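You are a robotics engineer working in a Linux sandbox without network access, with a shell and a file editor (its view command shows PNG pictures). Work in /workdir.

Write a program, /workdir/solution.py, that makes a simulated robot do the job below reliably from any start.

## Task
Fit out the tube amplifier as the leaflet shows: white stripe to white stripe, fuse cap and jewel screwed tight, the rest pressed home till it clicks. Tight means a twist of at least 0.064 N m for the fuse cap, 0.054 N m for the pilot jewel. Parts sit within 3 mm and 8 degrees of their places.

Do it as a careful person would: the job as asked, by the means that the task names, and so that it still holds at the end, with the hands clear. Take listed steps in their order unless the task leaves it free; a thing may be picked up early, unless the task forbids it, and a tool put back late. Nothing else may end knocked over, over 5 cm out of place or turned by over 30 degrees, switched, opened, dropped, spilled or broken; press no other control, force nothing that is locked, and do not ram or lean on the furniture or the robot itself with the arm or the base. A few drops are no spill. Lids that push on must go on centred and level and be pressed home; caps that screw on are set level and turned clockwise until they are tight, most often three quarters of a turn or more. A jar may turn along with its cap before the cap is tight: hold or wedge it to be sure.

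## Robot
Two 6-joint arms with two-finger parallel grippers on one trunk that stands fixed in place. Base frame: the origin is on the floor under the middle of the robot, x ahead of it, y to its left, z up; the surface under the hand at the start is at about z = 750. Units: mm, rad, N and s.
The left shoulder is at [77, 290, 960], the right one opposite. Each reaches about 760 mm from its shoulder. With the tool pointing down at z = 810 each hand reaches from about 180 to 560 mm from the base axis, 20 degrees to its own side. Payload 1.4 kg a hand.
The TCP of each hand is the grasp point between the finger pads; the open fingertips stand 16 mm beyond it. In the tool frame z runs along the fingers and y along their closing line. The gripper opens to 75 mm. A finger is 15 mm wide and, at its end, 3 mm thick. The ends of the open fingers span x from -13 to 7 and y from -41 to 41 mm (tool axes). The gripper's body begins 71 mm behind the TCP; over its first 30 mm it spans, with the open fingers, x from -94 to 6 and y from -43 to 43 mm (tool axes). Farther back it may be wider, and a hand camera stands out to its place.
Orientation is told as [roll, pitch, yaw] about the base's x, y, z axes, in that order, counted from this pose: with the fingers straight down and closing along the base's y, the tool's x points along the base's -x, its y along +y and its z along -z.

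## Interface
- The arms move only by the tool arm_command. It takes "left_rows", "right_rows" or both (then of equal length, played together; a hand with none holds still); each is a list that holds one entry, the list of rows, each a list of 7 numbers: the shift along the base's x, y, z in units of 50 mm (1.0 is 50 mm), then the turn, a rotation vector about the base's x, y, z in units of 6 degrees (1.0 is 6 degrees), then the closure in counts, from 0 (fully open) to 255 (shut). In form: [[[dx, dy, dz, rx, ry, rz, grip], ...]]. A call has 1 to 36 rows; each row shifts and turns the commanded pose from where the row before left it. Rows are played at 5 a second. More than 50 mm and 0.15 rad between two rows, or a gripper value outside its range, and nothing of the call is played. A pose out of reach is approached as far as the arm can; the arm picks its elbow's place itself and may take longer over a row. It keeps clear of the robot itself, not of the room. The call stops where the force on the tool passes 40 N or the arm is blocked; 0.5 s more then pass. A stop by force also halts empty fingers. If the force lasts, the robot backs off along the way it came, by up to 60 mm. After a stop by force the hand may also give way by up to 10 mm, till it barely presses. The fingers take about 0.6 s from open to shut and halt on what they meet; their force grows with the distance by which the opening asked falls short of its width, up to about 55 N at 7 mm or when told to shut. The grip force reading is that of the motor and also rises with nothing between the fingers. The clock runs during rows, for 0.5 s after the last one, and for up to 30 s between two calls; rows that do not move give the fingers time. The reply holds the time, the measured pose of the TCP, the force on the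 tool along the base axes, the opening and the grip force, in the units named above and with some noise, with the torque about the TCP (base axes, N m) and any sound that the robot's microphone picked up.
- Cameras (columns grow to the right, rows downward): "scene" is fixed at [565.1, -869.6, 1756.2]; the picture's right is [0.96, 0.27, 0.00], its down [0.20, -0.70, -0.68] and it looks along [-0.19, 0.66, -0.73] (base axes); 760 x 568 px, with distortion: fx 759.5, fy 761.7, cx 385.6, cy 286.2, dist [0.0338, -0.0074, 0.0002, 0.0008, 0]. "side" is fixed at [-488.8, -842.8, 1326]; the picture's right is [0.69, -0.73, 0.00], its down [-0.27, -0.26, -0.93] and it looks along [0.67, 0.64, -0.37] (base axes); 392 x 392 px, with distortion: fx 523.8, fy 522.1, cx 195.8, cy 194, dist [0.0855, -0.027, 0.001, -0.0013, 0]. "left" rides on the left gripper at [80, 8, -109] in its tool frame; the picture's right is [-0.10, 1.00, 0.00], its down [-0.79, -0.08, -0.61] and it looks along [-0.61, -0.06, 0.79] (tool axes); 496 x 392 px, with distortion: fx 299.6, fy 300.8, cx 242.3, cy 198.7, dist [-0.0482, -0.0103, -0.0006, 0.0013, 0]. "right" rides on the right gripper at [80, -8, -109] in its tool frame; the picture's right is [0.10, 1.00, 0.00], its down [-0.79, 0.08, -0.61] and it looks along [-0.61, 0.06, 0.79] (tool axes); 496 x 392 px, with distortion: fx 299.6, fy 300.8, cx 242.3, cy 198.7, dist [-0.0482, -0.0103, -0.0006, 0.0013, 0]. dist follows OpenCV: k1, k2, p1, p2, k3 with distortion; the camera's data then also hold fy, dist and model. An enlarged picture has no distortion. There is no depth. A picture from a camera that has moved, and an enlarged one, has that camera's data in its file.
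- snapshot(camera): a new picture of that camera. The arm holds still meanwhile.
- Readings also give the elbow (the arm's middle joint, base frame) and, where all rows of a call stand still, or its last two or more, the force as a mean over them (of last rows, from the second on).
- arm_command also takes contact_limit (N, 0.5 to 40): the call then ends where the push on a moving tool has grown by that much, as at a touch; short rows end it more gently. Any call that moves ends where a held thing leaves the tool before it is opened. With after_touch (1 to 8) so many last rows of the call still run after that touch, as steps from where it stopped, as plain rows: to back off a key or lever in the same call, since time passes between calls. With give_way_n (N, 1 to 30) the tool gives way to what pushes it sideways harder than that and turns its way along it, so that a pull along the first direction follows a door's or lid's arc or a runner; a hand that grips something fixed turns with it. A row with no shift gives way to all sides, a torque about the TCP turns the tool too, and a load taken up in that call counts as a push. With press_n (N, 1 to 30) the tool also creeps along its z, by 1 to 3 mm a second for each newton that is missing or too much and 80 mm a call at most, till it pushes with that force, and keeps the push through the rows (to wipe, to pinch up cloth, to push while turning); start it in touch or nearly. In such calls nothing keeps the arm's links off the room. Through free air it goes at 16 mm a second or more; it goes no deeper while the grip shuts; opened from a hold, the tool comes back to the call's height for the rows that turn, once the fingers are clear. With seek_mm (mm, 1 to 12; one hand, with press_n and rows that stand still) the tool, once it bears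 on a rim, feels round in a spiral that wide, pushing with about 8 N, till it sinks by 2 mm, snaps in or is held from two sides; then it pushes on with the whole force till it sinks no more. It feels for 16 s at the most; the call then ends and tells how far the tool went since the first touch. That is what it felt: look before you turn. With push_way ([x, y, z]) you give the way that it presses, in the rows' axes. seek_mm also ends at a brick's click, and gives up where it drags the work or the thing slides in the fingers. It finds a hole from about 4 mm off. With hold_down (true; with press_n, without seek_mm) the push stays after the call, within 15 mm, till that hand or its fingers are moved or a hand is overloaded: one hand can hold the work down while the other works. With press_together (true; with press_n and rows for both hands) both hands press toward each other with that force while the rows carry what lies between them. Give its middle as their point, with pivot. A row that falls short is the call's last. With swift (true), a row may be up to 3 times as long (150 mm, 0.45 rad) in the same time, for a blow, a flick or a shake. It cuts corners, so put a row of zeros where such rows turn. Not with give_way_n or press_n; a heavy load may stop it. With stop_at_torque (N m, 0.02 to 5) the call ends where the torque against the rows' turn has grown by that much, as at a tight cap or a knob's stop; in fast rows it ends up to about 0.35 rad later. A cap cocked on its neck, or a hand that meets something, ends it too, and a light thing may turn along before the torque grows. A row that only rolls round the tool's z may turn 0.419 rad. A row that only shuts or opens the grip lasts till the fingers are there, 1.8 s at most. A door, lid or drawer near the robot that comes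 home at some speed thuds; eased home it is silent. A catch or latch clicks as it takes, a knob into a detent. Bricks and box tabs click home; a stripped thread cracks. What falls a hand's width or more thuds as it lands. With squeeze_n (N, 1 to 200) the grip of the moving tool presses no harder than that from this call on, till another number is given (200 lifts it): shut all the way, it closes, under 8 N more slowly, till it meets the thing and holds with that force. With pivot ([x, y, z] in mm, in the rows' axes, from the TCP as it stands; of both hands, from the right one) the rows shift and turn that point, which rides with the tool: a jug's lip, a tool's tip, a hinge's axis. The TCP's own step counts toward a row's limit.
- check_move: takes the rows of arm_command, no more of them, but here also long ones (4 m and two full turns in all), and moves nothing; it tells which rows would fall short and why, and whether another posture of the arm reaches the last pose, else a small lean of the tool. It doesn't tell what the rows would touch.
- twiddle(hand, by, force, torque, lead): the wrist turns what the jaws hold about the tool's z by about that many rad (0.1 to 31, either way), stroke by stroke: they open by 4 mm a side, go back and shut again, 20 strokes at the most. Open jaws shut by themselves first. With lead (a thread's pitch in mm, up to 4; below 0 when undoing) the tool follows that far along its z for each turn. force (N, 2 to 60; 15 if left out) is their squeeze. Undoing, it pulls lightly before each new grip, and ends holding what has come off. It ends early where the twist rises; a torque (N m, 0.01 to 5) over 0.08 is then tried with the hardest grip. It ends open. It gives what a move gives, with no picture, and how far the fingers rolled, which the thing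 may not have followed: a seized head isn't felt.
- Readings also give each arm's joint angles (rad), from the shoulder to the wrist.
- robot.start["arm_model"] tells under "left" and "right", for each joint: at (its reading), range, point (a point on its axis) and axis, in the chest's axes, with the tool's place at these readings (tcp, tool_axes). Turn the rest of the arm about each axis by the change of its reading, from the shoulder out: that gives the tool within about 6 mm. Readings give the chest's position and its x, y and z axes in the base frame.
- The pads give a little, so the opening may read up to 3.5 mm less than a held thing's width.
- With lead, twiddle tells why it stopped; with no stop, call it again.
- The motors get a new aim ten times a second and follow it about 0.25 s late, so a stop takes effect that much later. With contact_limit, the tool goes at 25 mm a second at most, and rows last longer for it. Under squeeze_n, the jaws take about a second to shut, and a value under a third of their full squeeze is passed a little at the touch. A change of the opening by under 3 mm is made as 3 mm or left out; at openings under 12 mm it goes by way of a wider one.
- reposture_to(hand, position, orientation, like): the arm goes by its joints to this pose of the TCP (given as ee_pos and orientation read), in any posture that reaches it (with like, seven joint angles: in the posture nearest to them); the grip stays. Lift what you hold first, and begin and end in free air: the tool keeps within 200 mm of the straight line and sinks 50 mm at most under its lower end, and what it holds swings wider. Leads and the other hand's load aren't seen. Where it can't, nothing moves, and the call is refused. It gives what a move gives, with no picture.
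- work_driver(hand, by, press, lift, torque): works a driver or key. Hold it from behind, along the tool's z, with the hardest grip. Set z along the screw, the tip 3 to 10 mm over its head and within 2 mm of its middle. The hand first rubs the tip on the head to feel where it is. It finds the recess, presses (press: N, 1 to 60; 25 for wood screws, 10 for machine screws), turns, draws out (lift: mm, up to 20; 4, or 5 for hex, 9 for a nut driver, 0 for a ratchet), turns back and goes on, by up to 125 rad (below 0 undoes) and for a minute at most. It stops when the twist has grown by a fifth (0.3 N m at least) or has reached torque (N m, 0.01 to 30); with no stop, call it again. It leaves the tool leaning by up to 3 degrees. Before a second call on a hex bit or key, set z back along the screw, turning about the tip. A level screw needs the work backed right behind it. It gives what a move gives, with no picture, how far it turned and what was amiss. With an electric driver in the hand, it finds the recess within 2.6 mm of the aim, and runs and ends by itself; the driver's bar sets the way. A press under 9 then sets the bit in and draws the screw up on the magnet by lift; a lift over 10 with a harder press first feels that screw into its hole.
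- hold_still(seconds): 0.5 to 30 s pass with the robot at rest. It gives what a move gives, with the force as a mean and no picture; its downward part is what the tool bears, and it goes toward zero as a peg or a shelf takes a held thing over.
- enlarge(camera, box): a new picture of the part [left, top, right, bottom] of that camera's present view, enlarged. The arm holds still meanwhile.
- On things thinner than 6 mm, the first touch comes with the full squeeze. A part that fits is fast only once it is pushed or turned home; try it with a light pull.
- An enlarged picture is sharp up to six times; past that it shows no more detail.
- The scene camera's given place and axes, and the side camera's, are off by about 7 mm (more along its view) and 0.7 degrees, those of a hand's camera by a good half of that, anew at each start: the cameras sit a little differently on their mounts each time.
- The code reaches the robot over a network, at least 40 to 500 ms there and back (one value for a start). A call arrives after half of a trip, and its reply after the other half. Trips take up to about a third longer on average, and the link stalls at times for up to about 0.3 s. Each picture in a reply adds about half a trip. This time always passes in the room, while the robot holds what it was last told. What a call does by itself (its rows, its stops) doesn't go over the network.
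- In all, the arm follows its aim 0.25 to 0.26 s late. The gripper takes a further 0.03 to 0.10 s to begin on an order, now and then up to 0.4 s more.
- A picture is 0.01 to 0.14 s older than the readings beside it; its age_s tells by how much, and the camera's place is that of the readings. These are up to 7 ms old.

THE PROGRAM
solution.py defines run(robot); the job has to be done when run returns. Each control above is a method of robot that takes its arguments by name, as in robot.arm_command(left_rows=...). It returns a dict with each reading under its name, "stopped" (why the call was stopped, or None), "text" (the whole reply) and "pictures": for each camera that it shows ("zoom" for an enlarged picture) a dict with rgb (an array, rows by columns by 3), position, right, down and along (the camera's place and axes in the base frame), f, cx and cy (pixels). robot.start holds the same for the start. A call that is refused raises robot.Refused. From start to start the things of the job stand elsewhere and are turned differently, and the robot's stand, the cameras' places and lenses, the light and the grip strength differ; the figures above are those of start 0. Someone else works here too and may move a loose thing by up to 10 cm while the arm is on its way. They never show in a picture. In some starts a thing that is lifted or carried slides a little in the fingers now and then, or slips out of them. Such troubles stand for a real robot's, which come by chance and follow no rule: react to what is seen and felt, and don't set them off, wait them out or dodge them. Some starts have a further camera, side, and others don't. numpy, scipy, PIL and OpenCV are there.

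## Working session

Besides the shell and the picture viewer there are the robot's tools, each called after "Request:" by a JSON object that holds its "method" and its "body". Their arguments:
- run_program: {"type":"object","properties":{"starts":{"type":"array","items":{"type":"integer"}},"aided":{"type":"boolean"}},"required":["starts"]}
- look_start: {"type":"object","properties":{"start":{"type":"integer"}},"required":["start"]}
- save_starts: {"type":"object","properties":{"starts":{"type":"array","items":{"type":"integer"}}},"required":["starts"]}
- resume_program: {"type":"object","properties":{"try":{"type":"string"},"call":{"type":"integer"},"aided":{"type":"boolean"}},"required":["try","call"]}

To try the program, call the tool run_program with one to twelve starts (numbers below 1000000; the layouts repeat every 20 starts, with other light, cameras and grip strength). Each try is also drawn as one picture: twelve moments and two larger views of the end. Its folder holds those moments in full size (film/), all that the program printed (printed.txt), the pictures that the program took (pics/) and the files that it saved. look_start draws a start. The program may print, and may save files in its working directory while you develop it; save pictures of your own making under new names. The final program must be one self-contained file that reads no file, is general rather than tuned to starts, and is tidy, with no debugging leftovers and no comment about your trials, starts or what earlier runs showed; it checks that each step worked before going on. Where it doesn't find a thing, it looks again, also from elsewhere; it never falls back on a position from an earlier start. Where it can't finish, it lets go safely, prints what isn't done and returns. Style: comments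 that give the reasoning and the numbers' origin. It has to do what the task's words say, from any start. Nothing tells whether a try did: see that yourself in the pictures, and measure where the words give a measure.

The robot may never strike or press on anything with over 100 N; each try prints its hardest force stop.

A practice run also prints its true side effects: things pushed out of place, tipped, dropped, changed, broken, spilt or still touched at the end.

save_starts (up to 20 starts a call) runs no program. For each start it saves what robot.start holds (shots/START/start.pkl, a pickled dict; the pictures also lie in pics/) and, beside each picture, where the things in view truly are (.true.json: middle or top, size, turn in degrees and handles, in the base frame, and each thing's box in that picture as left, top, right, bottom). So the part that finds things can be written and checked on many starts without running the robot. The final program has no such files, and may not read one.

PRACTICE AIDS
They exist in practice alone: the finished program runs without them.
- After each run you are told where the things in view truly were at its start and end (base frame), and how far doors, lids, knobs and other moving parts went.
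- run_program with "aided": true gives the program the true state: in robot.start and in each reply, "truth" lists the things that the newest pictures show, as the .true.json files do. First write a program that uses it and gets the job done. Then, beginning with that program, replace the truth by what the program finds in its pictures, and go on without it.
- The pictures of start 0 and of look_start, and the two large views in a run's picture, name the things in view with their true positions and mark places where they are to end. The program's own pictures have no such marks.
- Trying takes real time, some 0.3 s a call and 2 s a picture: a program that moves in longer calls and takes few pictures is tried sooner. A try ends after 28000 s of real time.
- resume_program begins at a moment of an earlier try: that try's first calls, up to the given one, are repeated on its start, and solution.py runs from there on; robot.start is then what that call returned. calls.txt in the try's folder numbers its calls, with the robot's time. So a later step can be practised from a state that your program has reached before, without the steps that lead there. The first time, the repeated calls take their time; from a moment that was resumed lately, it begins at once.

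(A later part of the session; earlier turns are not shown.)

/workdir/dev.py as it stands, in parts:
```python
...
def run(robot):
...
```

```bash
cd /workdir; cat > ph.sh <<'E'
#!/bin/bash
# ph.sh run_start kindregex linesregex
awk -v k="$2" '/^=====/{on=($0~k)} on' runs/$1/dev.txt | grep -E "=====|TROUBLE|DONE|$3" | sed -E 's/<run(<main)?//;s/<main//'
E
chmod +x ph.sh; tail -qn1 runs/013_*/dev.txt; ./ph.sh 013_start26 . "enter|press|circle|let_go|place_thing/check" | grep -v "come_down<enter t" | cut -c1-150;  ./ph.sh 013_start29 shield "enter|press|circle|let_go|place_thing/check" | cut -c1-150
```

```text
real time 485 in calls 471
real time 1099 in calls 1084
real time 400 in calls 378
real time 266 in calls 253
real time 239 in calls 227
real time 402 in calls 381
===== knob [ -64. -339.] 20 0 [3.99 3.89 3.89] 2.3s
#72 enter t61 part [0.7 0.2 9.9] [0.1 0.1 0.1] lag [-0 -1 -2] F [-1 -1 0] Tz 0.00 op 20.9  
#73 push<press t62 part [-0.5 0.4 2.8] [0.2 0.2 0.1] lag [-9 -6 -9] F [2 2 5] Tz 0.04 op 20.9  
#74 push<press t63 part [-1.5 0.5 1.9] [0.2 0.4 0.1] lag [-21 -16 -20] F [1 2 11] Tz -0.01 op 20.9  
#75 push<press t65 part [-3.6 0.0 0.8] [0.3 0.7 0.0] lag [-34 -25 -30] F [-2 -2 14] Tz 0.01 op 20.9  
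#76 push<press t66 part [-4.8 0.1 0.1] [0.2 1.0 0.2] lag [-45 -34 -38] F [-0 -0 19] Tz -0.01 op 20.9  
#77 push<press t67 part [-7.2 -1.1 -2.4] [-0.0 1.4 0.1] lag [-55 -41 -42] F [0 0 23] Tz 0.02 op 20.9 snap 
#78 push<press t71 part [0.3 0.3 2.1] [0.2 -0.2 -0.1] lag [-0 -0 0] F [-0 1 -0] Tz 0.01 op 20.9  
#80 set_opening<let_go t73 tool [-57.0 -81.8 67.9] [0.0 -18.7 -0.3] lag [-0 -0 0] F [1 2 0] Tz 0.01 op 31.0  
#81 let_go t74 tool [-59.1 -83.1 92.9] [-0.3 -18.4 -0.1] lag [2 1 3] F [-1 -0 0] Tz 0.06 op 31.0  
   fit ov024 #84 place_thing/check step [ 0.42  0.16 -0.53  0.24 -0.38 -0.  ] sd [0.24 0.06 0.23 0.23 0.27 0.5 ] share 0.69 n 104 0.1s
DONE knob
===== preamp tube [   0. -339.] 20 -15 [0.28 0.26 0.26] 2.2s
#125 enter t117 part [1.9 1.8 8.9] [0.3 -0.4 0.1] lag [-1 0 -4] F [-2 -0 3] Tz -0.01 op 20.0  
#126 circle<enter t121 part [-0.9 -0.2 4.6] [0.3 0.0 -0.2] lag [-5 -3 -2] F [-1 -1 -0] Tz 0.02 op 20.0  
#127 push<press t122 part [-1.0 -0.1 2.8] [0.2 0.2 0.0] lag [-9 -5 -11] F [-1 -0 5] Tz 0.01 op 20.0  
#128 push<press t124 part [-2.2 0.3 1.9] [0.3 0.5 0.1] lag [-22 -13 -24] F [-0 -1 8] Tz 0.01 op 20.0  
#129 push<press t125 part [-3.4 0.2 -0.1] [0.3 0.7 0.1] lag [-36 -21 -35] F [0 1 15] Tz -0.05 op 20.0 snap 
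#130 push<press t128 part [-0.1 -0.5 2.5] [-0.1 -0.1 -0.0] lag [0 0 0] F [0 -0 0] Tz 0.00 op 20.0  
#132 set_opening<let_go t130 tool [-10.9 -89.7 92.2] [0.0 -20.0 -14.9] lag [0 0 0] F [-0 0 0] Tz 0.01 op 32.2  
#133 let_go t132 tool [-11.5 -90.3 133.2] [-0.2 -19.7 -14.7] lag [1 1 3] F [0 0 -0] Tz -0.01 op 32.2  
   fit ov040 #136 place_thing/check step [ 0.2  -0.03 -0.36  0.   -0.2   0.  ] sd [0.27 0.11 0.4  0.18 0.31 0.5 ] share 0.86 n 104 0.1s
DONE preamp tube
===== shield [  64. -339.] 20 0 [1.25 1.   0.96] 2.1s
#184 enter t178 part [0.6 0.2 14.1] [-0.1 -0.3 -0.2] lag [-0 0 -5] F [-0 -0 3] Tz 0.02 op 28.4  
#185 circle<enter t183 part [-0.3 0.5 13.8] [0.6 -0.0 0.1] lag [-6 -3 -7] F [-1 -2 2] Tz 0.03 op 28.4  
#186 circle<enter t187 part [-0.7 0.1 13.8] [0.5 0.1 0.1] lag [-5 -3 -7] F [-0 -1 2] Tz 0.01 op 28.4  
#187 circle<enter t191 part [-1.3 -0.7 13.7] [0.4 0.2 0.1] lag [-5 -2 -7] F [-2 -1 2] Tz 0.03 op 28.4  
#191 enter t194 part [-0.2 -1.6 24.1] [-0.1 0.2 0.0] lag [0 2 4] F [0 0 0] Tz 0.04 op 28.4  
#204 enter t205 part [0.9 1.0 14.1] [0.3 -0.1 0.2] lag [-1 1 -3] F [0 2 3] Tz -0.06 op 28.4  
#205 circle<enter t209 part [-0.1 1.0 13.8] [0.7 0.1 0.2] lag [-6 -4 -7] F [-2 -2 2] Tz 0.06 op 28.4  
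#206 circle<enter t213 part [-0.7 -0.4 9.1] [0.4 0.4 -0.0] lag [-6 -2 -2] F [-0 -1 -0] Tz 0.03 op 28.4  
#207 push<press t215 part [-1.0 -0.1 0.9] [0.3 0.3 -0.0] lag [-9 -5 -11] F [2 1 6] Tz 0.04 op 28.4  
#208 push<press t216 part [-2.4 0.2 -0.2] [0.4 0.5 0.1] lag [-24 -14 -25] F [0 1 10] Tz 0.03 op 28.4  
#209 push<press t217 part [-3.9 -0.0 -1.1] [0.4 0.9 0.0] lag [-39 -23 -38] F [2 1 15] Tz -0.01 op 28.4  
#210 push<press t219 part [-5.6 -0.6 -2.6] [0.4 1.2 0.1] lag [-51 -30 -46] F [2 -0 20] Tz 0.00 op 28.4  
#211 push<press t222 part [0.0 -0.8 1.7] [0.3 -0.1 -0.0] lag [-0 1 -1] F [2 1 1] Tz -0.03 op 28.4  
TROUBLE the shield did not click
===== shield [  64. -339.] 20 0 [1.02 0.84 0.8 ] 1.9s
#178 go<come_down<enter t240 part [0.4 0.8 29.7] [0.6 -0.4 0.0] lag [-0 -1 -1] F [-1 0 0] Tz -0.02 op 28.3  
#182 go<come_down<enter t244 part [-1.8 -1.1 20.7] [-0.3 0.3 -0.0] lag [1 -0 1] F [-2 -2 -1] Tz -0.01 op 28.3  
#183 go<come_down<enter t245 part [-0.2 0.2 20.9] [-0.0 -0.1 -0.0] lag [1 -0 1] F [-2 -2 -0] Tz -0.02 op 28.3  
#184 go<come_down<enter t247 part [0.6 0.3 20.1] [-0.0 -0.1 -0.0] lag [1 -1 -1] F [-1 -2 0] Tz -0.01 op 28.3  
#188 go<come_down<enter t250 part [0.2 1.6 16.3] [0.1 -0.2 0.2] lag [1 -2 -0] F [2 2 1] Tz 0.10 op 28.3  
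#189 go<come_down<enter t252 part [0.7 -0.3 15.3] [-0.2 -0.1 0.1] lag [0 -2 0] F [1 0 -0] Tz 0.01 op 28.3  
#190 enter t253 part [1.0 -0.6 12.9] [-0.1 -0.2 0.0] lag [0 -2 -1] F [-1 -1 1] Tz 0.01 op 28.3  
#191 circle<enter t258 part [-1.2 -0.2 6.5] [-0.1 0.3 0.0] lag [-3 -3 -0] F [-1 -2 -1] Tz -0.03 op 28.3  
#192 push<press t259 part [-1.8 0.3 -0.8] [-0.3 0.4 0.1] lag [-5 -7 -11] F [2 1 7] Tz 0.05 op 28.3  
#193 push<press t261 part [-1.4 -1.0 -1.2] [-0.5 0.3 0.0] lag [-15 -15 -28] F [1 1 12] Tz 0.03 op 28.3  
#194 push<press t263 part [-0.8 -2.1 -1.8] [-0.5 0.3 -0.0] lag [-27 -24 -44] F [0 0 17] Tz 0.01 op 28.3  
#195 push<press t264 part [-1.1 -2.9 -2.7] [-0.6 0.2 -0.0] lag [-35 -32 -56] F [-1 -1 20] Tz 0.01 op 28.3  
#196 push<press t266 part [-3.6 -3.6 -4.3] [-1.1 0.6 0.0] lag [-43 -40 -67] F [-2 -2 25] Tz 0.02 op 28.3  
#197 push<press t270 part [-1.0 0.4 -0.1] [-0.1 0.1 0.1] lag [1 -0 1] F [-1 -1 -1] Tz 0.01 op 28.3  
TROUBLE the shield did not click
```

```bash
cd /workdir; for r in 24 25 27 28 29; do ./ph.sh 013_start$r . " enter t|circle|snap|place_thing/check" | cut -c1-125 | sed 's/fit ov... #... place_thing//'; done;  ./ph.sh 013_start25 jewel "screw|roll" | head -50| cut -c1-130
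```

```text
===== fuse [ -4. 215.] 30 0 [0.44] 0.7s
   fit ov024 #80 place_thing/check step [-0.03  0.37 -0.6  -0.18 -0.07 -0.  ] sd [0.37 0.17 0.26 0.34 0.44 0.5 ] share 0.87 n
DONE fuse
===== fuse cap [-64. 215.] 0 60 [2.04] 0.1s
#134 circle<enter t116 part [1.2 -0.6 21.8] [-0.0 -0.2 0.2] lag [-4 5 -6] F [1 -1 2] Tz -0.03 op 23.2  
#135 circle<enter t121 part [1.1 0.9 21.7] [0.5 -0.3 0.2] lag [-4 3 -6] F [1 -2 3] Tz 0.03 op 23.2  
#136 circle<enter t125 part [0.3 1.0 21.7] [0.4 0.0 -0.0] lag [-3 3 -6] F [2 -2 4] Tz -0.01 op 23.2  
#154 circle<enter t142 part [0.8 0.0 21.6] [0.3 0.3 0.3] lag [-4 4 -6] F [2 -2 3] Tz 0.04 op 23.2  
#155 circle<enter t146 part [0.2 0.9 18.8] [0.7 0.2 0.2] lag [-3 4 -3] F [2 -2 1] Tz -0.03 op 23.2  
   /check step [-0.13 -0.09  0.25  0.02 -0.   -0.  ] sd [0.11 0.11 0.22 0.21 0.2  0.5 ] share 0.73 
DONE fuse cap
===== jewel [-64. 277.] 0 -45 [6.08] 0.1s
#78 circle<enter t67 part [0.9 0.4 7.5] [0.2 -0.1 0.1] lag [-2 1 -3] F [2 -1 1] Tz 0.00 op 18.0  
TROUBLE the jewel does not get tight
===== knob [ -64. -339.] 20 0 [3.99 3.89 3.88] 2.0s
#475 circle<enter t486 part [-0.5 -0.1 7.0] [0.3 0.4 0.0] lag [-5 -4 -1] F [-1 -0 0] Tz 0.03 op 21.1  
#480 push<press t493 part [-6.9 -2.3 -2.9] [-0.3 1.7 0.5] lag [-51 -48 -50] F [-1 -0 22] Tz 0.07 op 21.1 snap 
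   /check step [ 0.41  0.06 -0.57 -0.03 -0.47 -0.  ] sd [0.24 0.05 0.22 0.26 0.28 0.5 ] share 0.70 
DONE knob
===== power tube [ 62. 339.] 25 -30 [0.94 0.46] 1.8s
#77 circle<enter t87 part [-1.2 0.5 2.0] [0.3 0.3 0.2] lag [-5 5 -4] F [2 -4 1] Tz 0.02 op 28.8  
#80 push<press t92 part [-1.8 1.3 -2.7] [0.3 0.2 0.0] lag [-37 37 -67] F [1 -2 16] Tz 0.01 op 28.8 snap 
   fit ov024 #87 place_thing/check step [ 0.03  0.05  0.05  0.14  0.14 -0.  ] sd [0.18 0.13 0.39 0.13 0.17 0.5 ] share 0.79 n
DONE power tube
===== power tube [ 62. 277.] 20 -15 [0.53] 0.7s
#131 circle<enter t158 part [0.1 1.2 1.7] [0.4 0.6 0.5] lag [-5 3 -1] F [8 -6 0] Tz 0.03 op 28.8  
#134 push<press t162 part [-1.0 1.1 -2.9] [0.5 0.4 0.3] lag [-32 27 -54] F [-0 0 16] Tz 0.09 op 28.8 snap 
   /check step [ 0.21  0.07 -0.02  0.09 -0.12 -0.  ] sd [0.2  0.09 0.43 0.12 0.17 0.5 ] share 0.80 
DONE power tube
===== filter can [ -4. 339.] 20 0 [0.07] 0.8s
#78 push<press t83 part [-4.8 0.7 -3.5] [0.1 0.8 -0.1] lag [-49 33 -44] F [-0 0 18] Tz -0.07 op 33.9 snap 
   fit ov024 #85 place_thing/check step [-0.05 -0.    0.28 -0.01 -0.12 -0.  ] sd [0.1  0.05 0.17 0.05 0.09 0.5 ] share 0.89 n
DONE filter can
===== rectifier [ 62. 215.] 20 -45 [1.2] 0.7s
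#128 circle<enter t148 part [0.1 1.4 1.7] [0.6 0.3 0.4] lag [-6 4 -1] F [2 -2 -0] Tz 0.05 op 37.4  
TROUBLE the rectifier did not click
===== knob [ -64. -339.] 20 0 [3.99 3.88 3.88] 2.2s
#73 circle<enter t91 part [-0.4 -0.0 8.0] [-0.1 -0.0 0.1] lag [-4 -3 -0] F [-0 -1 -1] Tz 0.03 op 21.1  
#75 push<press t94 part [-0.3 -0.4 1.2] [-0.3 -0.1 0.1] lag [-19 -10 -15] F [-4 -3 10] Tz 0.06 op 21.1 snap 
   fit ov024 #82 place_thing/check step [ 0.43  0.08 -0.49  0.15 -0.41 -0.  ] sd [0.24 0.06 0.23 0.26 0.28 0.5 ] share 0.72 n
DONE knob
===== preamp tube [   0. -339.] 20 0 [0.08 0.07 0.07] 2.1s
#126 circle<enter t166 part [-0.6 0.2 3.4] [0.1 0.3 -0.0] lag [-3 -4 -2] F [-2 -1 -0] Tz -0.02 op 20.9  
#130 push<press t173 part [-0.1 -2.0 -0.1] [-0.8 -0.0 -0.1] lag [-35 -32 -57] F [-2 -2 19] Tz -0.02 op 20.9 snap 
   /check step [ 0.11 -0.04 -0.7  -0.12  0.24  0.  ] sd [0.27 0.11 0.39 0.19 0.31 0.5 ] share 0.77 
DONE preamp tube
===== shield [  64. -339.] 20 0 [1.02 0.84 0.8 ] 1.9s
#191 circle<enter t258 part [-1.2 -0.2 6.5] [-0.1 0.3 0.0] lag [-3 -3 -0] F [-1 -2 -1] Tz -0.03 op 28.3  
TROUBLE the shield did not click
===== jewel [-64. 277.] 0 -45 [6.08] 0.1s
#80 roll<screw t71 part [0.4 -2.2 2.0] [-0.3 -0.1 -59.3] lag [-1 1 -1] F [1 -2 1] Tz 0.05 op 18.0  
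#81 set_opening<screw t72 tool [-55.1 24.9 68.1] [-0.1 -0.4 -104.6] lag [-1 1 -1] F [1 -1 0] Tz 0.02 op 30.9  
#84 roll<screw t78 tool [-56.2 26.7 65.0] [0.5 -0.0 59.8] lag [0 -1 2] F [2 -1 -0] Tz -0.05 op 30.9  
#87 go<screw t81 tool [-56.5 26.7 66.2] [0.3 -0.4 60.1] lag [1 -2 2] F [0 -0 -0] Tz -0.02 op 30.9  
#88 set_opening<shut<screw t82 tool [-56.1 26.3 66.8] [-0.0 -0.1 60.2] lag [0 -1 2] F [0 -1 1] Tz 0.01 op 18.0  
#89 roll<screw t88 part [-0.3 -0.9 0.4] [-0.0 0.2 -59.4] lag [0 0 0] F [1 -2 1] Tz 0.03 op 18.0  
#90 set_opening<screw t89 tool [-56.5 26.2 65.6] [-0.3 0.0 -104.5] lag [1 -0 1] F [1 -2 0] Tz 0.02 op 30.9  
#91 roll<screw t94 tool [-56.4 27.2 64.9] [0.4 0.0 59.6] lag [0 -1 2] F [2 -2 0] Tz -0.01 op 30.9  
#92 go<screw t95 tool [-56.0 25.9 66.3] [0.2 -0.1 60.4] lag [0 -1 2] F [1 -0 -1] Tz -0.02 op 30.9  
#93 set_opening<shut<screw t97 tool [-56.6 26.2 66.8] [0.1 0.0 60.4] lag [1 -1 2] F [0 0 -0] Tz -0.02 op 17.7  
#94 roll<screw t103 part [-0.5 -1.4 0.5] [-0.4 0.1 -59.4] lag [0 1 0] F [1 -3 1] Tz 0.03 op 17.7  
#95 set_opening<screw t104 tool [-55.8 25.8 66.3] [-0.3 -0.4 -104.7] lag [-0 0 0] F [1 0 0] Tz 0.01 op 30.9  
#96 roll<screw t110 tool [-56.0 26.7 65.0] [0.4 -0.0 59.5] lag [-0 -1 2] F [1 -2 1] Tz -0.02 op 30.9  
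#97 go<screw t110 tool [-56.7 26.7 65.9] [0.1 0.1 60.3] lag [1 -1 3] F [1 -0 -1] Tz -0.03 op 30.9  
#98 go<screw t112 tool [-56.5 26.5 66.5] [0.0 0.1 60.3] lag [1 -2 3] F [1 0 -0] Tz 0.00 op 30.9  
#99 set_opening<shut<screw t113 tool [-56.2 26.6 67.2] [-0.0 0.0 60.3] lag [1 -2 2] F [1 -1 -1] Tz -0.01 op 18.0  
#100 roll<screw t121 part [-0.0 -1.6 1.0] [-0.4 -0.1 -59.1] lag [-0 1 -0] F [-0 1 1] Tz 0.01 op 18.0  
#101 set_opening<screw t122 tool [-55.8 25.4 67.1] [-0.1 -0.4 -104.4] lag [-0 1 -0] F [1 -2 -1] Tz 0.03 op 30.9  
#102 roll<screw t127 tool [-55.3 25.7 64.5] [0.4 -0.0 60.0] lag [-1 0 2] F [1 -1 -1] Tz -0.03 op 30.9  
#105 go<screw t129 tool [-56.4 26.1 67.4] [-0.1 0.0 60.0] lag [-1 -0 1] F [1 -2 -1] Tz 0.04 op 30.9  
#106 set_opening<shut<screw t131 tool [-56.3 26.3 67.3] [-0.2 -0.0 60.2] lag [-1 -0 1] F [0 -0 1] Tz 0.00 op 17.7  
#107 roll<screw t137 part [-0.1 -1.6 1.1] [-0.1 0.3 -58.8] lag [-0 1 -0] F [2 -4 1] Tz 0.10 op 17.7  
#108 set_opening<screw t138 tool [-55.8 26.0 66.0] [-0.6 -0.0 -104.5] lag [-0 -0 1] F [1 -2 -0] Tz 0.03 op 30.9  
#109 roll<screw t143 tool [-56.3 26.5 65.1] [0.3 -0.1 59.8] lag [0 -1 2] F [1 -2 -0] Tz -0.02 op 30.9  
#110 go<screw t144 tool [-56.4 25.9 66.7] [0.1 -0.1 60.0] lag [1 -0 2] F [2 -2 -1] Tz -0.02 op 30.9  
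#111 set_opening<shut<screw t146 tool [-56.2 25.9 66.8] [-0.1 0.2 60.1] lag [0 -0 1] F [-0 -1 -0] Tz -0.04 op 18.0  
#112 roll<screw t147 part [0.1 0.1 0.9] [0.1 0.3 98.8] lag [0 0 0] F [1 -1 0] Tz -0.12 op 18.0  stopped in row 3 (left hand): the 
#113 screw t148 part [-0.0 0.7 0.5] [0.0 0.2 97.3] lag [0 -1 0] F [-1 0 -0] Tz 0.09 op 18.0  
#114 twist<screw t149 part [-0.0 0.6 0.6] [0.0 0.2 97.2] lag [0 -0 0] F [-2 1 1] Tz 0.05 op 18.0  
#115 twist<screw t150 part [-0.0 0.6 0.6] [0.1 0.2 97.1] lag [0 -0 0] F [-1 0 -0] Tz 0.01 op 18.0  
#116 twist<screw t150 part [-0.0 0.6 0.6] [0.1 0.2 97.0] lag [0 -0 0] F [-2 0 0] Tz 0.03 op 18.0  
#117 twist<screw t151 part [-0.0 0.6 0.7] [-0.1 0.3 96.9] lag [0 -0 0] F [-1 0 0] Tz 0.02 op 18.0  
#118 screw t152 part [-0.3 -0.0 0.6] [0.2 0.4 94.0] lag [0 0 0] F [0 -1 1] Tz 0.06 op 18.0  
#119 twist<screw t153 part [-0.0 0.3 0.6] [0.2 0.4 94.0] lag [0 -0 0] F [-1 0 0] Tz 0.05 op 18.0  
#120 twist<screw t154 part [-0.0 0.3 0.6] [0.2 0.4 93.9] lag [0 -0 0] F [-0 -0 0] Tz 0.03 op 18.0  
#121 twist<screw t154 part [-0.0 0.3 0.6] [0.2 0.4 93.9] lag [0 -0 0] F [-1 1 0] Tz 0.00 op 18.0  
#122 twist<screw t155 part [-0.0 0.3 0.6] [0.2 0.4 93.9] lag [0 -0 0] F [-2 1 -0] Tz -0.01 op 18.0  
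#123 screw t156 part [0.1 0.4 0.6] [0.2 0.4 91.6] lag [0 -0 0] F [-2 0 0] Tz 0.10 op 18.0  
#124 twist<screw t157 part [0.1 0.4 0.5] [0.3 0.5 91.5] lag [0 -0 0] F [-1 1 -0] Tz 0.08 op 18.0  
#125 twist<screw t158 part [0.1 0.4 0.5] [0.3 0.4 91.4] lag [0 -0 0] F [-1 0 0] Tz 0.03 op 18.0  
#126 twist<screw t159 part [0.1 0.4 0.5] [0.1 0.5 91.3] lag [0 -0 0] F [-1 1 1] Tz 0.07 op 18.0  
#127 twist<screw t159 part [0.1 0.4 0.5] [0.1 0.5 91.2] lag [0 -0 0] F [-2 0 0] Tz 0.02 op 18.0  
#128 set_opening<screw t161 tool [-55.5 25.7 66.8] [0.2 0.5 45.9] lag [-1 0 0] F [-1 2 0] Tz 0.04 op 30.9  
#129 roll<screw t162 tool [-56.0 25.6 64.1] [0.3 -0.1 60.5] lag [0 0 3] F [2 -1 0] Tz -0.01 op 30.9  
#130 go<screw t163 tool [-56.3 26.5 66.6] [-0.0 -0.0 60.5] lag [0 -0 3] F [2 -2 2] Tz 0.00 op 30.9  
#131 set_opening<shut<screw t165 tool [-56.4 26.5 66.6] [-0.1 0.0 60.3] lag [0 -0 3] F [1 -1 -0] Tz -0.01 op 18.0  
#132 roll<screw t166 part [0.5 0.9 0.5] [-0.1 0.1 103.2] lag [0 0 0] F [0 -0 1] Tz -0.08 op 18.0  stopped in row 2 (left hand): th
#133 screw t167 part [0.5 1.3 0.2] [-0.1 0.1 101.9] lag [0 -0 0] F [-4 3 -0] Tz 0.10 op 18.0  
#134 twist<screw t167 part [0.6 1.3 0.4] [-0.2 0.1 101.8] lag [0 -0 0] F [-1 0 0] Tz 0.12 op 18.0  
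```

```bash
cd /workdir && ls && wc -l src/*.py dev.py exp.py && cat build.sh && cat src/1_geometry.py src/2_model.py
```

```text
ba0.py
build.sh
calls.py
dev.py
devlib.py
exp.py
exp_parts.py
fing.py
fric.py
kin.py
logs.py
mont.py
off1.py
off2.py
ph.sh
pics
relook.py
runs
rz.py
shots
shp.py
solution.py
src
start0
stiff.py
stiff2.py
stiff3.py
survey.py
t.py
tmp
views.py
   58 src/1_geometry.py
  195 src/2_model.py
  158 src/3_vision.py
  100 src/4_arm.py
   96 src/5_bench.py
  175 src/6_hand.py
  298 src/8_job.py
   87 dev.py
   26 exp.py
 1193 total
#!/bin/bash
# ./build.sh exp.py -> dev build ; ./build.sh -> final build
cd /workdir
if [ -n "$1" ]; then cat src/*.py dev.py "$@" > solution.py; else cat src/*.py > solution.py; fi
python3 -c "import ast;ast.parse(open('/workdir/solution.py').read())"
"""Fit out the Club 15 tube amplifier in the order of its leaflet."""
from dataclasses import dataclass, field

import cv2
import numpy as np
from scipy.ndimage import maximum_filter1d
from scipy.spatial.transform import Rotation

# ---------------------------------------------------------------------------------------------
# Poses are 4 x 4 matrices. A small change is six numbers: a shift (mm) and a turn (rad).
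# ---------------------------------------------------------------------------------------------
UP = np.array([0.0, 0.0, 1.0])
FINGERS_DOWN = np.diag([-1.0, 1.0, -1.0])   # the tool's axes at roll, pitch and yaw zero
inv = np.linalg.inv
norm = np.linalg.norm


def turn(vector):
    return Rotation.from_rotvec(vector).as_matrix()


def pose(position=(0, 0, 0), axes=np.eye(3)):
    matrix = np.eye(4)
    matrix[:3, :3], matrix[:3, 3] = axes, position
    return matrix


def moved(matrix, step):
    """The pose shifted, and turned about its own origin; the step is in the parent's axes."""
    return pose(matrix[:3, 3] + step[:3], turn(step[3:]) @ matrix[:3, :3])


def raised(matrix, height):
    return pose(height * UP) @ matrix


def change(start, end):
    """The step for which moved(start, step) is end."""
    spin = Rotation.from_matrix(end[:3, :3] @ start[:3, :3].T).as_rotvec()
    return np.r_[end[:3, 3] - start[:3, 3], spin]


def carry(matrix, points):
    return np.asarray(points, float) @ matrix[:3, :3].T + matrix[:3, 3]


def spread(shift, spin):
    """A covariance from standard deviations in mm and degrees (one number or three each)."""
    return np.diag(np.r_[np.broadcast_to(shift, 3), np.radians(np.broadcast_to(spin, 3))] ** 2)


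def unit(vectors):
    return vectors / np.maximum(norm(vectors, axis=-1, keepdims=True), 1e-9)


class Trouble(Exception):
    """A step did not work, and the reason."""


# ---------------------------------------------------------------------------------------------
# What the things look like, in mm, measured with the cameras. Only shapes stand here: where
# the chassis and the parts are is found anew in the pictures. The chassis frame has its origin
# under the middle of the chassis, x toward its back, y toward the fuse end and z up.
# ---------------------------------------------------------------------------------------------
@dataclass
class Shape:
    """A round thing that stands on z = 0."""
    drums: list                                  # (radius, foot, top): its solid body
    rims: list                                   # (radius, height): circles that show as edges
    walls: list = field(default_factory=list)    # (radius, foot, top): sides that show as edges
    glass: list = field(default_factory=list)    # drums that take up room but hide nothing
    mark: tuple = None                           # (x, z, 1) of a white stripe, (x, z, -1) of a pointer

    @property
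    def height(self):
        return max(top for _, _, top in self.drums + self.glass)

    @property
    def radius(self):
        return max(radius for radius, _, _ in self.drums + self.glass)

    def __add__(self, other):
        return Shape(self.drums + other.drums, self.rims + other.rims, self.walls + other.walls,
                     self.glass + other.glass, self.mark)


def post(radius, height, bore=None, mark=None):
    rims = [(radius, 0), (radius, height)] + ([(bore, height)] if bore else [])
    return Shape([(radius, 0, height)], rims, [(radius, 0, height)], mark=mark)


@dataclass(eq=False)
class Thing:
    shape: Shape
    pose: np.ndarray
    kind: "Kind" = None


DECK = 45.0                                      # the height of the chassis' top
OCTAL, NOVAL = post(16.85, 10, 10.4, (-13.6, 10, 1)), post(12.8, 14, 11.35)
FUSE_HOLDER, LAMP = post(7.4, 22, 3.7), post(5.0, 11)
SHAFT = Shape([(3, 0, 12), (6, 0, 2)], [(2.9, 11.6)], [(2.95, 2, 11.6)])
SOCKETS = {name: Thing(shape, pose((x, y, DECK))) for name, shape, x, y in (
    ("fuse holder", FUSE_HOLDER, -48, 80), ("pilot lamp", LAMP, -56, 26),
    ("volume", SHAFT, -54, -30), ("treble", SHAFT, -54, -82), ("bass", SHAFT, -54, -134),
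    ("V1", NOVAL, -8, -90), ("V2", NOVAL, -8, -30), ("V3", NOVAL, -8, 30),
    ("outer black socket", OCTAL, 44, -62), ("inner black socket", OCTAL, 44, 0),
    ("brown socket", OCTAL, 44, 62), ("blue socket", OCTAL, -26, 130))}
# The chassis and its two transformers, as lowest and highest corner.
BLOCKS = np.array([[(-75, -170, 0), (75, 170, DECK)],
                   [(6, 96, DECK), (68, 162, 106)],
                   [(13, -160, DECK), (66, -108, 92)]], float)
DECK_CORNERS = [(-74.8, -169.7, DECK), (74.7, -169.7, DECK), (74.7, 169.6, DECK), (-74.8, 169.6, DECK)]
BOARD_CORNERS = [(-104.3, -374.2, 0), (104, -374.2, 0), (104, 374.2, 0), (-104.3, 374.2, 0)]



@dataclass(eq=False)
class Kind:
    """A kind of part and how it is handled. Heights on the chassis are those of its foot."""
    name: str
    shape: Shape
    ring: Shape                # the wooden ring that it stands in on the board, if any
    tips: float                # how far above its foot the fingertips end
    mouth: float               # its height over the deck when it meets its socket's rim
    seat: float                # its height over the deck when it is home
    fixing: str = "click"      # "click", "thread" or "loose"

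    @property
    def standing(self):
        return self.shape + self.ring if self.ring else self.shape


def octal(radius, drums, rims, walls=(), glass=()):
    """A part on an eight-pin base of this radius."""
    return Shape([(radius, 10, 28), *drums], [(radius, 10), (radius, 28), *rims],
                 [(radius, 10, 28), *walls], [(10, 0, 10), *glass], (-radius - 0.2, 19, 1))


# Of the glass tubes, the mica discs inside show best.
FUSE = Kind("fuse", Shape([(3.15, 0, 32)], [(3.15, 0.3), (3.15, 6.8), (3.15, 25.6), (3.15, 32.1)],
                          [(3.1, 0, 6.5), (2.95, 7, 25), (3.1, 25.5, 32)]),
            post(10, 12.7), 24, 22, 1.3, "loose")
FUSE_CAP = Kind("fuse cap", Shape([(11.7, 0, 20.2), (10.7, 0, 21.3)], [(11.7, 0.5), (11.65, 20.2), (10.7, 21.4)],
                                  [(11.8, 0, 20)]), None, 7, 22, 15.7, "thread")
JEWEL = Kind("jewel", Shape([(9.3, 0, 13.8), (8.3, 0, 15), (6, 15, 19)], [(9.5, 0.2), (9.3, 13.8), (8.3, 15.2)],
                            [(9.5, 0, 14)]), None, 4, 11, 0.2, "thread")
KNOB = Kind("knob", Shape([(10.6, 0, 17)], [(10.65, 0.6), (10.55, 16.95)], [(10.7, 0, 16)], mark=(7.3, 17, -1)),
            None, 4, 12, 2.4)
PREAMP = Kind("preamp tube", Shape([(9.2, 13.8, 50)], [(10.45, 5.7), (9.25, 13.8), (9.3, 36.5)],
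                                   [(10.9, 6, 45)], [(10.9, 0, 57)]), post(16, 12.8), 28, 9, 2.7)
SHIELD = Kind("shield", Shape([(14.7, 0, 62.2), (13.6, 0, 63.2)], [(14.8, 0), (14.7, 62.2), (13.6, 63.2), (6, 63.2)],
                              [(14.75, 0, 62)]), None, 36, 14, 0.7)
POWER = Kind("power tube", octal(16, [(11.9, 35.5, 84)], [(12.8, 35.2), (12, 70.8)], glass=[(15, 28, 92)]),
             post(17, 10), 50, 10, 0.3)
RECTIFIER = Kind("rectifier", octal(16, [(11.8, 37.5, 92)], [(11.9, 37.4), (11.85, 79.9)], glass=[(19.5, 28, 100)]),
                 post(17, 10), 55, 10, 0.3)
CAN = Kind("filter can", octal(17.45, [(17.7, 28, 77), (15.9, 77, 80)], [(17.75, 77), (15.95, 80)], [(17.7, 28, 77)]),
           post(17, 10), 50, 10, 0.3)

LEAFLET = [(FUSE, "fuse holder"), (FUSE_CAP, "fuse holder"), (JEWEL, "pilot lamp"),
           (KNOB, "volume"), (KNOB, "treble"), (KNOB, "bass"),
           (PREAMP, "V1"), (PREAMP, "V2"), (PREAMP, "V3"), (SHIELD, "V1"), (SHIELD, "V2"), (SHIELD, "V3"),
           (POWER, "outer black socket"), (POWER, "inner black socket"),
           (CAN, "blue socket"), (RECTIFIER, "brown socket")]

# One finger in the tool frame, y counted outward from its pad: its slanted far edge and the
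# outer side of its straight near edge. These two lines are its outline for the hand camera.
FINGER_FAR = np.array([(5, -0.3, 16), (-5.15, -0.3, 16), (-19.9, 0, 0), (-39.8, 1.5, -22), (-50.5, 2.3, -33)])
FINGER_NEAR = np.array([(6, 3, 15), (6.2, 4.7, 5), (5.5, 7.4, -8), (6.3, 13.4, -25), (5.7, 21.1, -42)])
FINGER_ROOT = np.array([(6, 29, -58), (6, 0, -58), (-94, 2, -58)])
TIP = 16.0                                       # the fingertips' reach beyond the TCP


def circle(radius, height):
    """Points on a level circle, and the circle's direction at each."""
    angle = np.linspace(0, 2 * np.pi, int(max(16, 2.5 * radius)), endpoint=False)
    out = np.c_[np.cos(angle), np.sin(angle), 0 * angle]
    return radius * out + height * UP, np.cross(UP, out)


def line(corners, pitch):
    """Points along a chain of straight lines, and the direction at each."""
    points, ways = [], []
    for start, end in zip(np.array(corners[:-1], float), np.array(corners[1:], float)):
        count = max(2, int(norm(end - start) / pitch))
        points.append(start + np.outer((np.arange(count) + 0.5) / count, end - start))
        ways.append(np.tile(unit(end - start), (count, 1)))
    return np.vstack(points), np.vstack(ways)


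def joined(edges):
    return tuple(np.vstack([np.zeros((0, 3))] + [edge[k] for edge in edges]) for k in (0, 1))


def outline(thing, eye):
    """The edges that a round thing could show to an eye, hidden ones included."""
    edges = [circle(*rim) for rim in thing.shape.rims]
    x, y, _ = carry(inv(thing.pose), eye)
    for radius, foot, top in thing.shape.walls:
        if np.hypot(x, y) > 2.5 * radius:        # from right above, a wall has no outline
            for side in (1, -1):
                angle = np.arctan2(y, x) + side * np.arccos(radius / np.hypot(x, y))
                rim = radius * np.array([np.cos(angle), np.sin(angle), 0])
                edges.append(line([rim + foot * UP, rim + top * UP], 2.5))
    points, ways = joined(edges)
    return carry(thing.pose, points), ways @ thing.pose[:3, :3].T


def hidden(points, eye, things, blocks=()):
    """Which points lie behind one of the things or blocks. Solids count 0.3 mm smaller, so
    that they don't hide their own edges."""
    covered = np.zeros(len(points), bool)
    for thing in things:
        back = inv(thing.pose)
        start = carry(back, points)
        ray = carry(back, eye) - start + 1e-9
        square, along = (ray[:, :2] ** 2).sum(1), (start[:, :2] * ray[:, :2]).sum(1)
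        for radius, foot, top in thing.shape.drums:
            root = along ** 2 - square * ((start[:, :2] ** 2).sum(1) - (radius - 0.3) ** 2)
            half = np.sqrt(np.maximum(root, 0))
            ends = (np.array([[foot + 0.3], [top - 0.3]]) - start[:, 2]) / ray[:, 2]
            enter = np.maximum.reduce([(-along - half) / square, ends.min(0), 0 * half])
            leave = np.minimum.reduce([(-along + half) / square, ends.max(0), 0 * half + 1])
            covered |= leave > enter
    for low, high in blocks:
        ends = (np.array([low + 0.4, high - 0.4])[:, None] - points) / (eye - points + 1e-9)
        covered |= ends.max(0).min(1) > np.maximum(ends.min(0).max(1), 0)
    return covered


def fingers(points, opening):
    """A finger's points placed on both fingers."""
    return [(points + (0, opening / 2, 0)) * (1, side, 1) for side in (1, -1)]


def gripper(opening):
    """Points on the surface of the gripper and its camera, in the tool frame."""
    levels = np.arange(TIP, -59, -4)
    far = np.interp(-levels, (-16, 0, 22, 35, 58), (-5, -20, -40, -58, -86))
    thick = np.interp(-levels, (-16, 8, 25, 58), (3, 7.4, 13.4, 29))
    finger = joined([line([(6, 0, z), (6, y, z), (x, 2, z), (6, 0, z)], 5) for x, y, z in zip(far, thick, levels)])[0]
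    wide = max(43, opening / 2 + 29)
    body = [line([(6, wide, z), (-94, wide, z), (-94, -wide, z), (6, -wide, z), (6, wide, z)], 10)[0]
            for z in (-60, -80, -100)]
    camera = np.array(np.meshgrid(*[(-25, -8, 8, 25)] * 3)).reshape(3, -1).T + (80, 0, -115)
    return np.vstack([*fingers(finger, opening), *body, camera])


def surface(thing):
    return carry(thing.pose, np.vstack([circle(radius, height)[0]
                                        for radius, foot, top in thing.shape.drums + thing.shape.glass
                                        for height in np.linspace(foot, top, 2 + int((top - foot) / 15))]))
```

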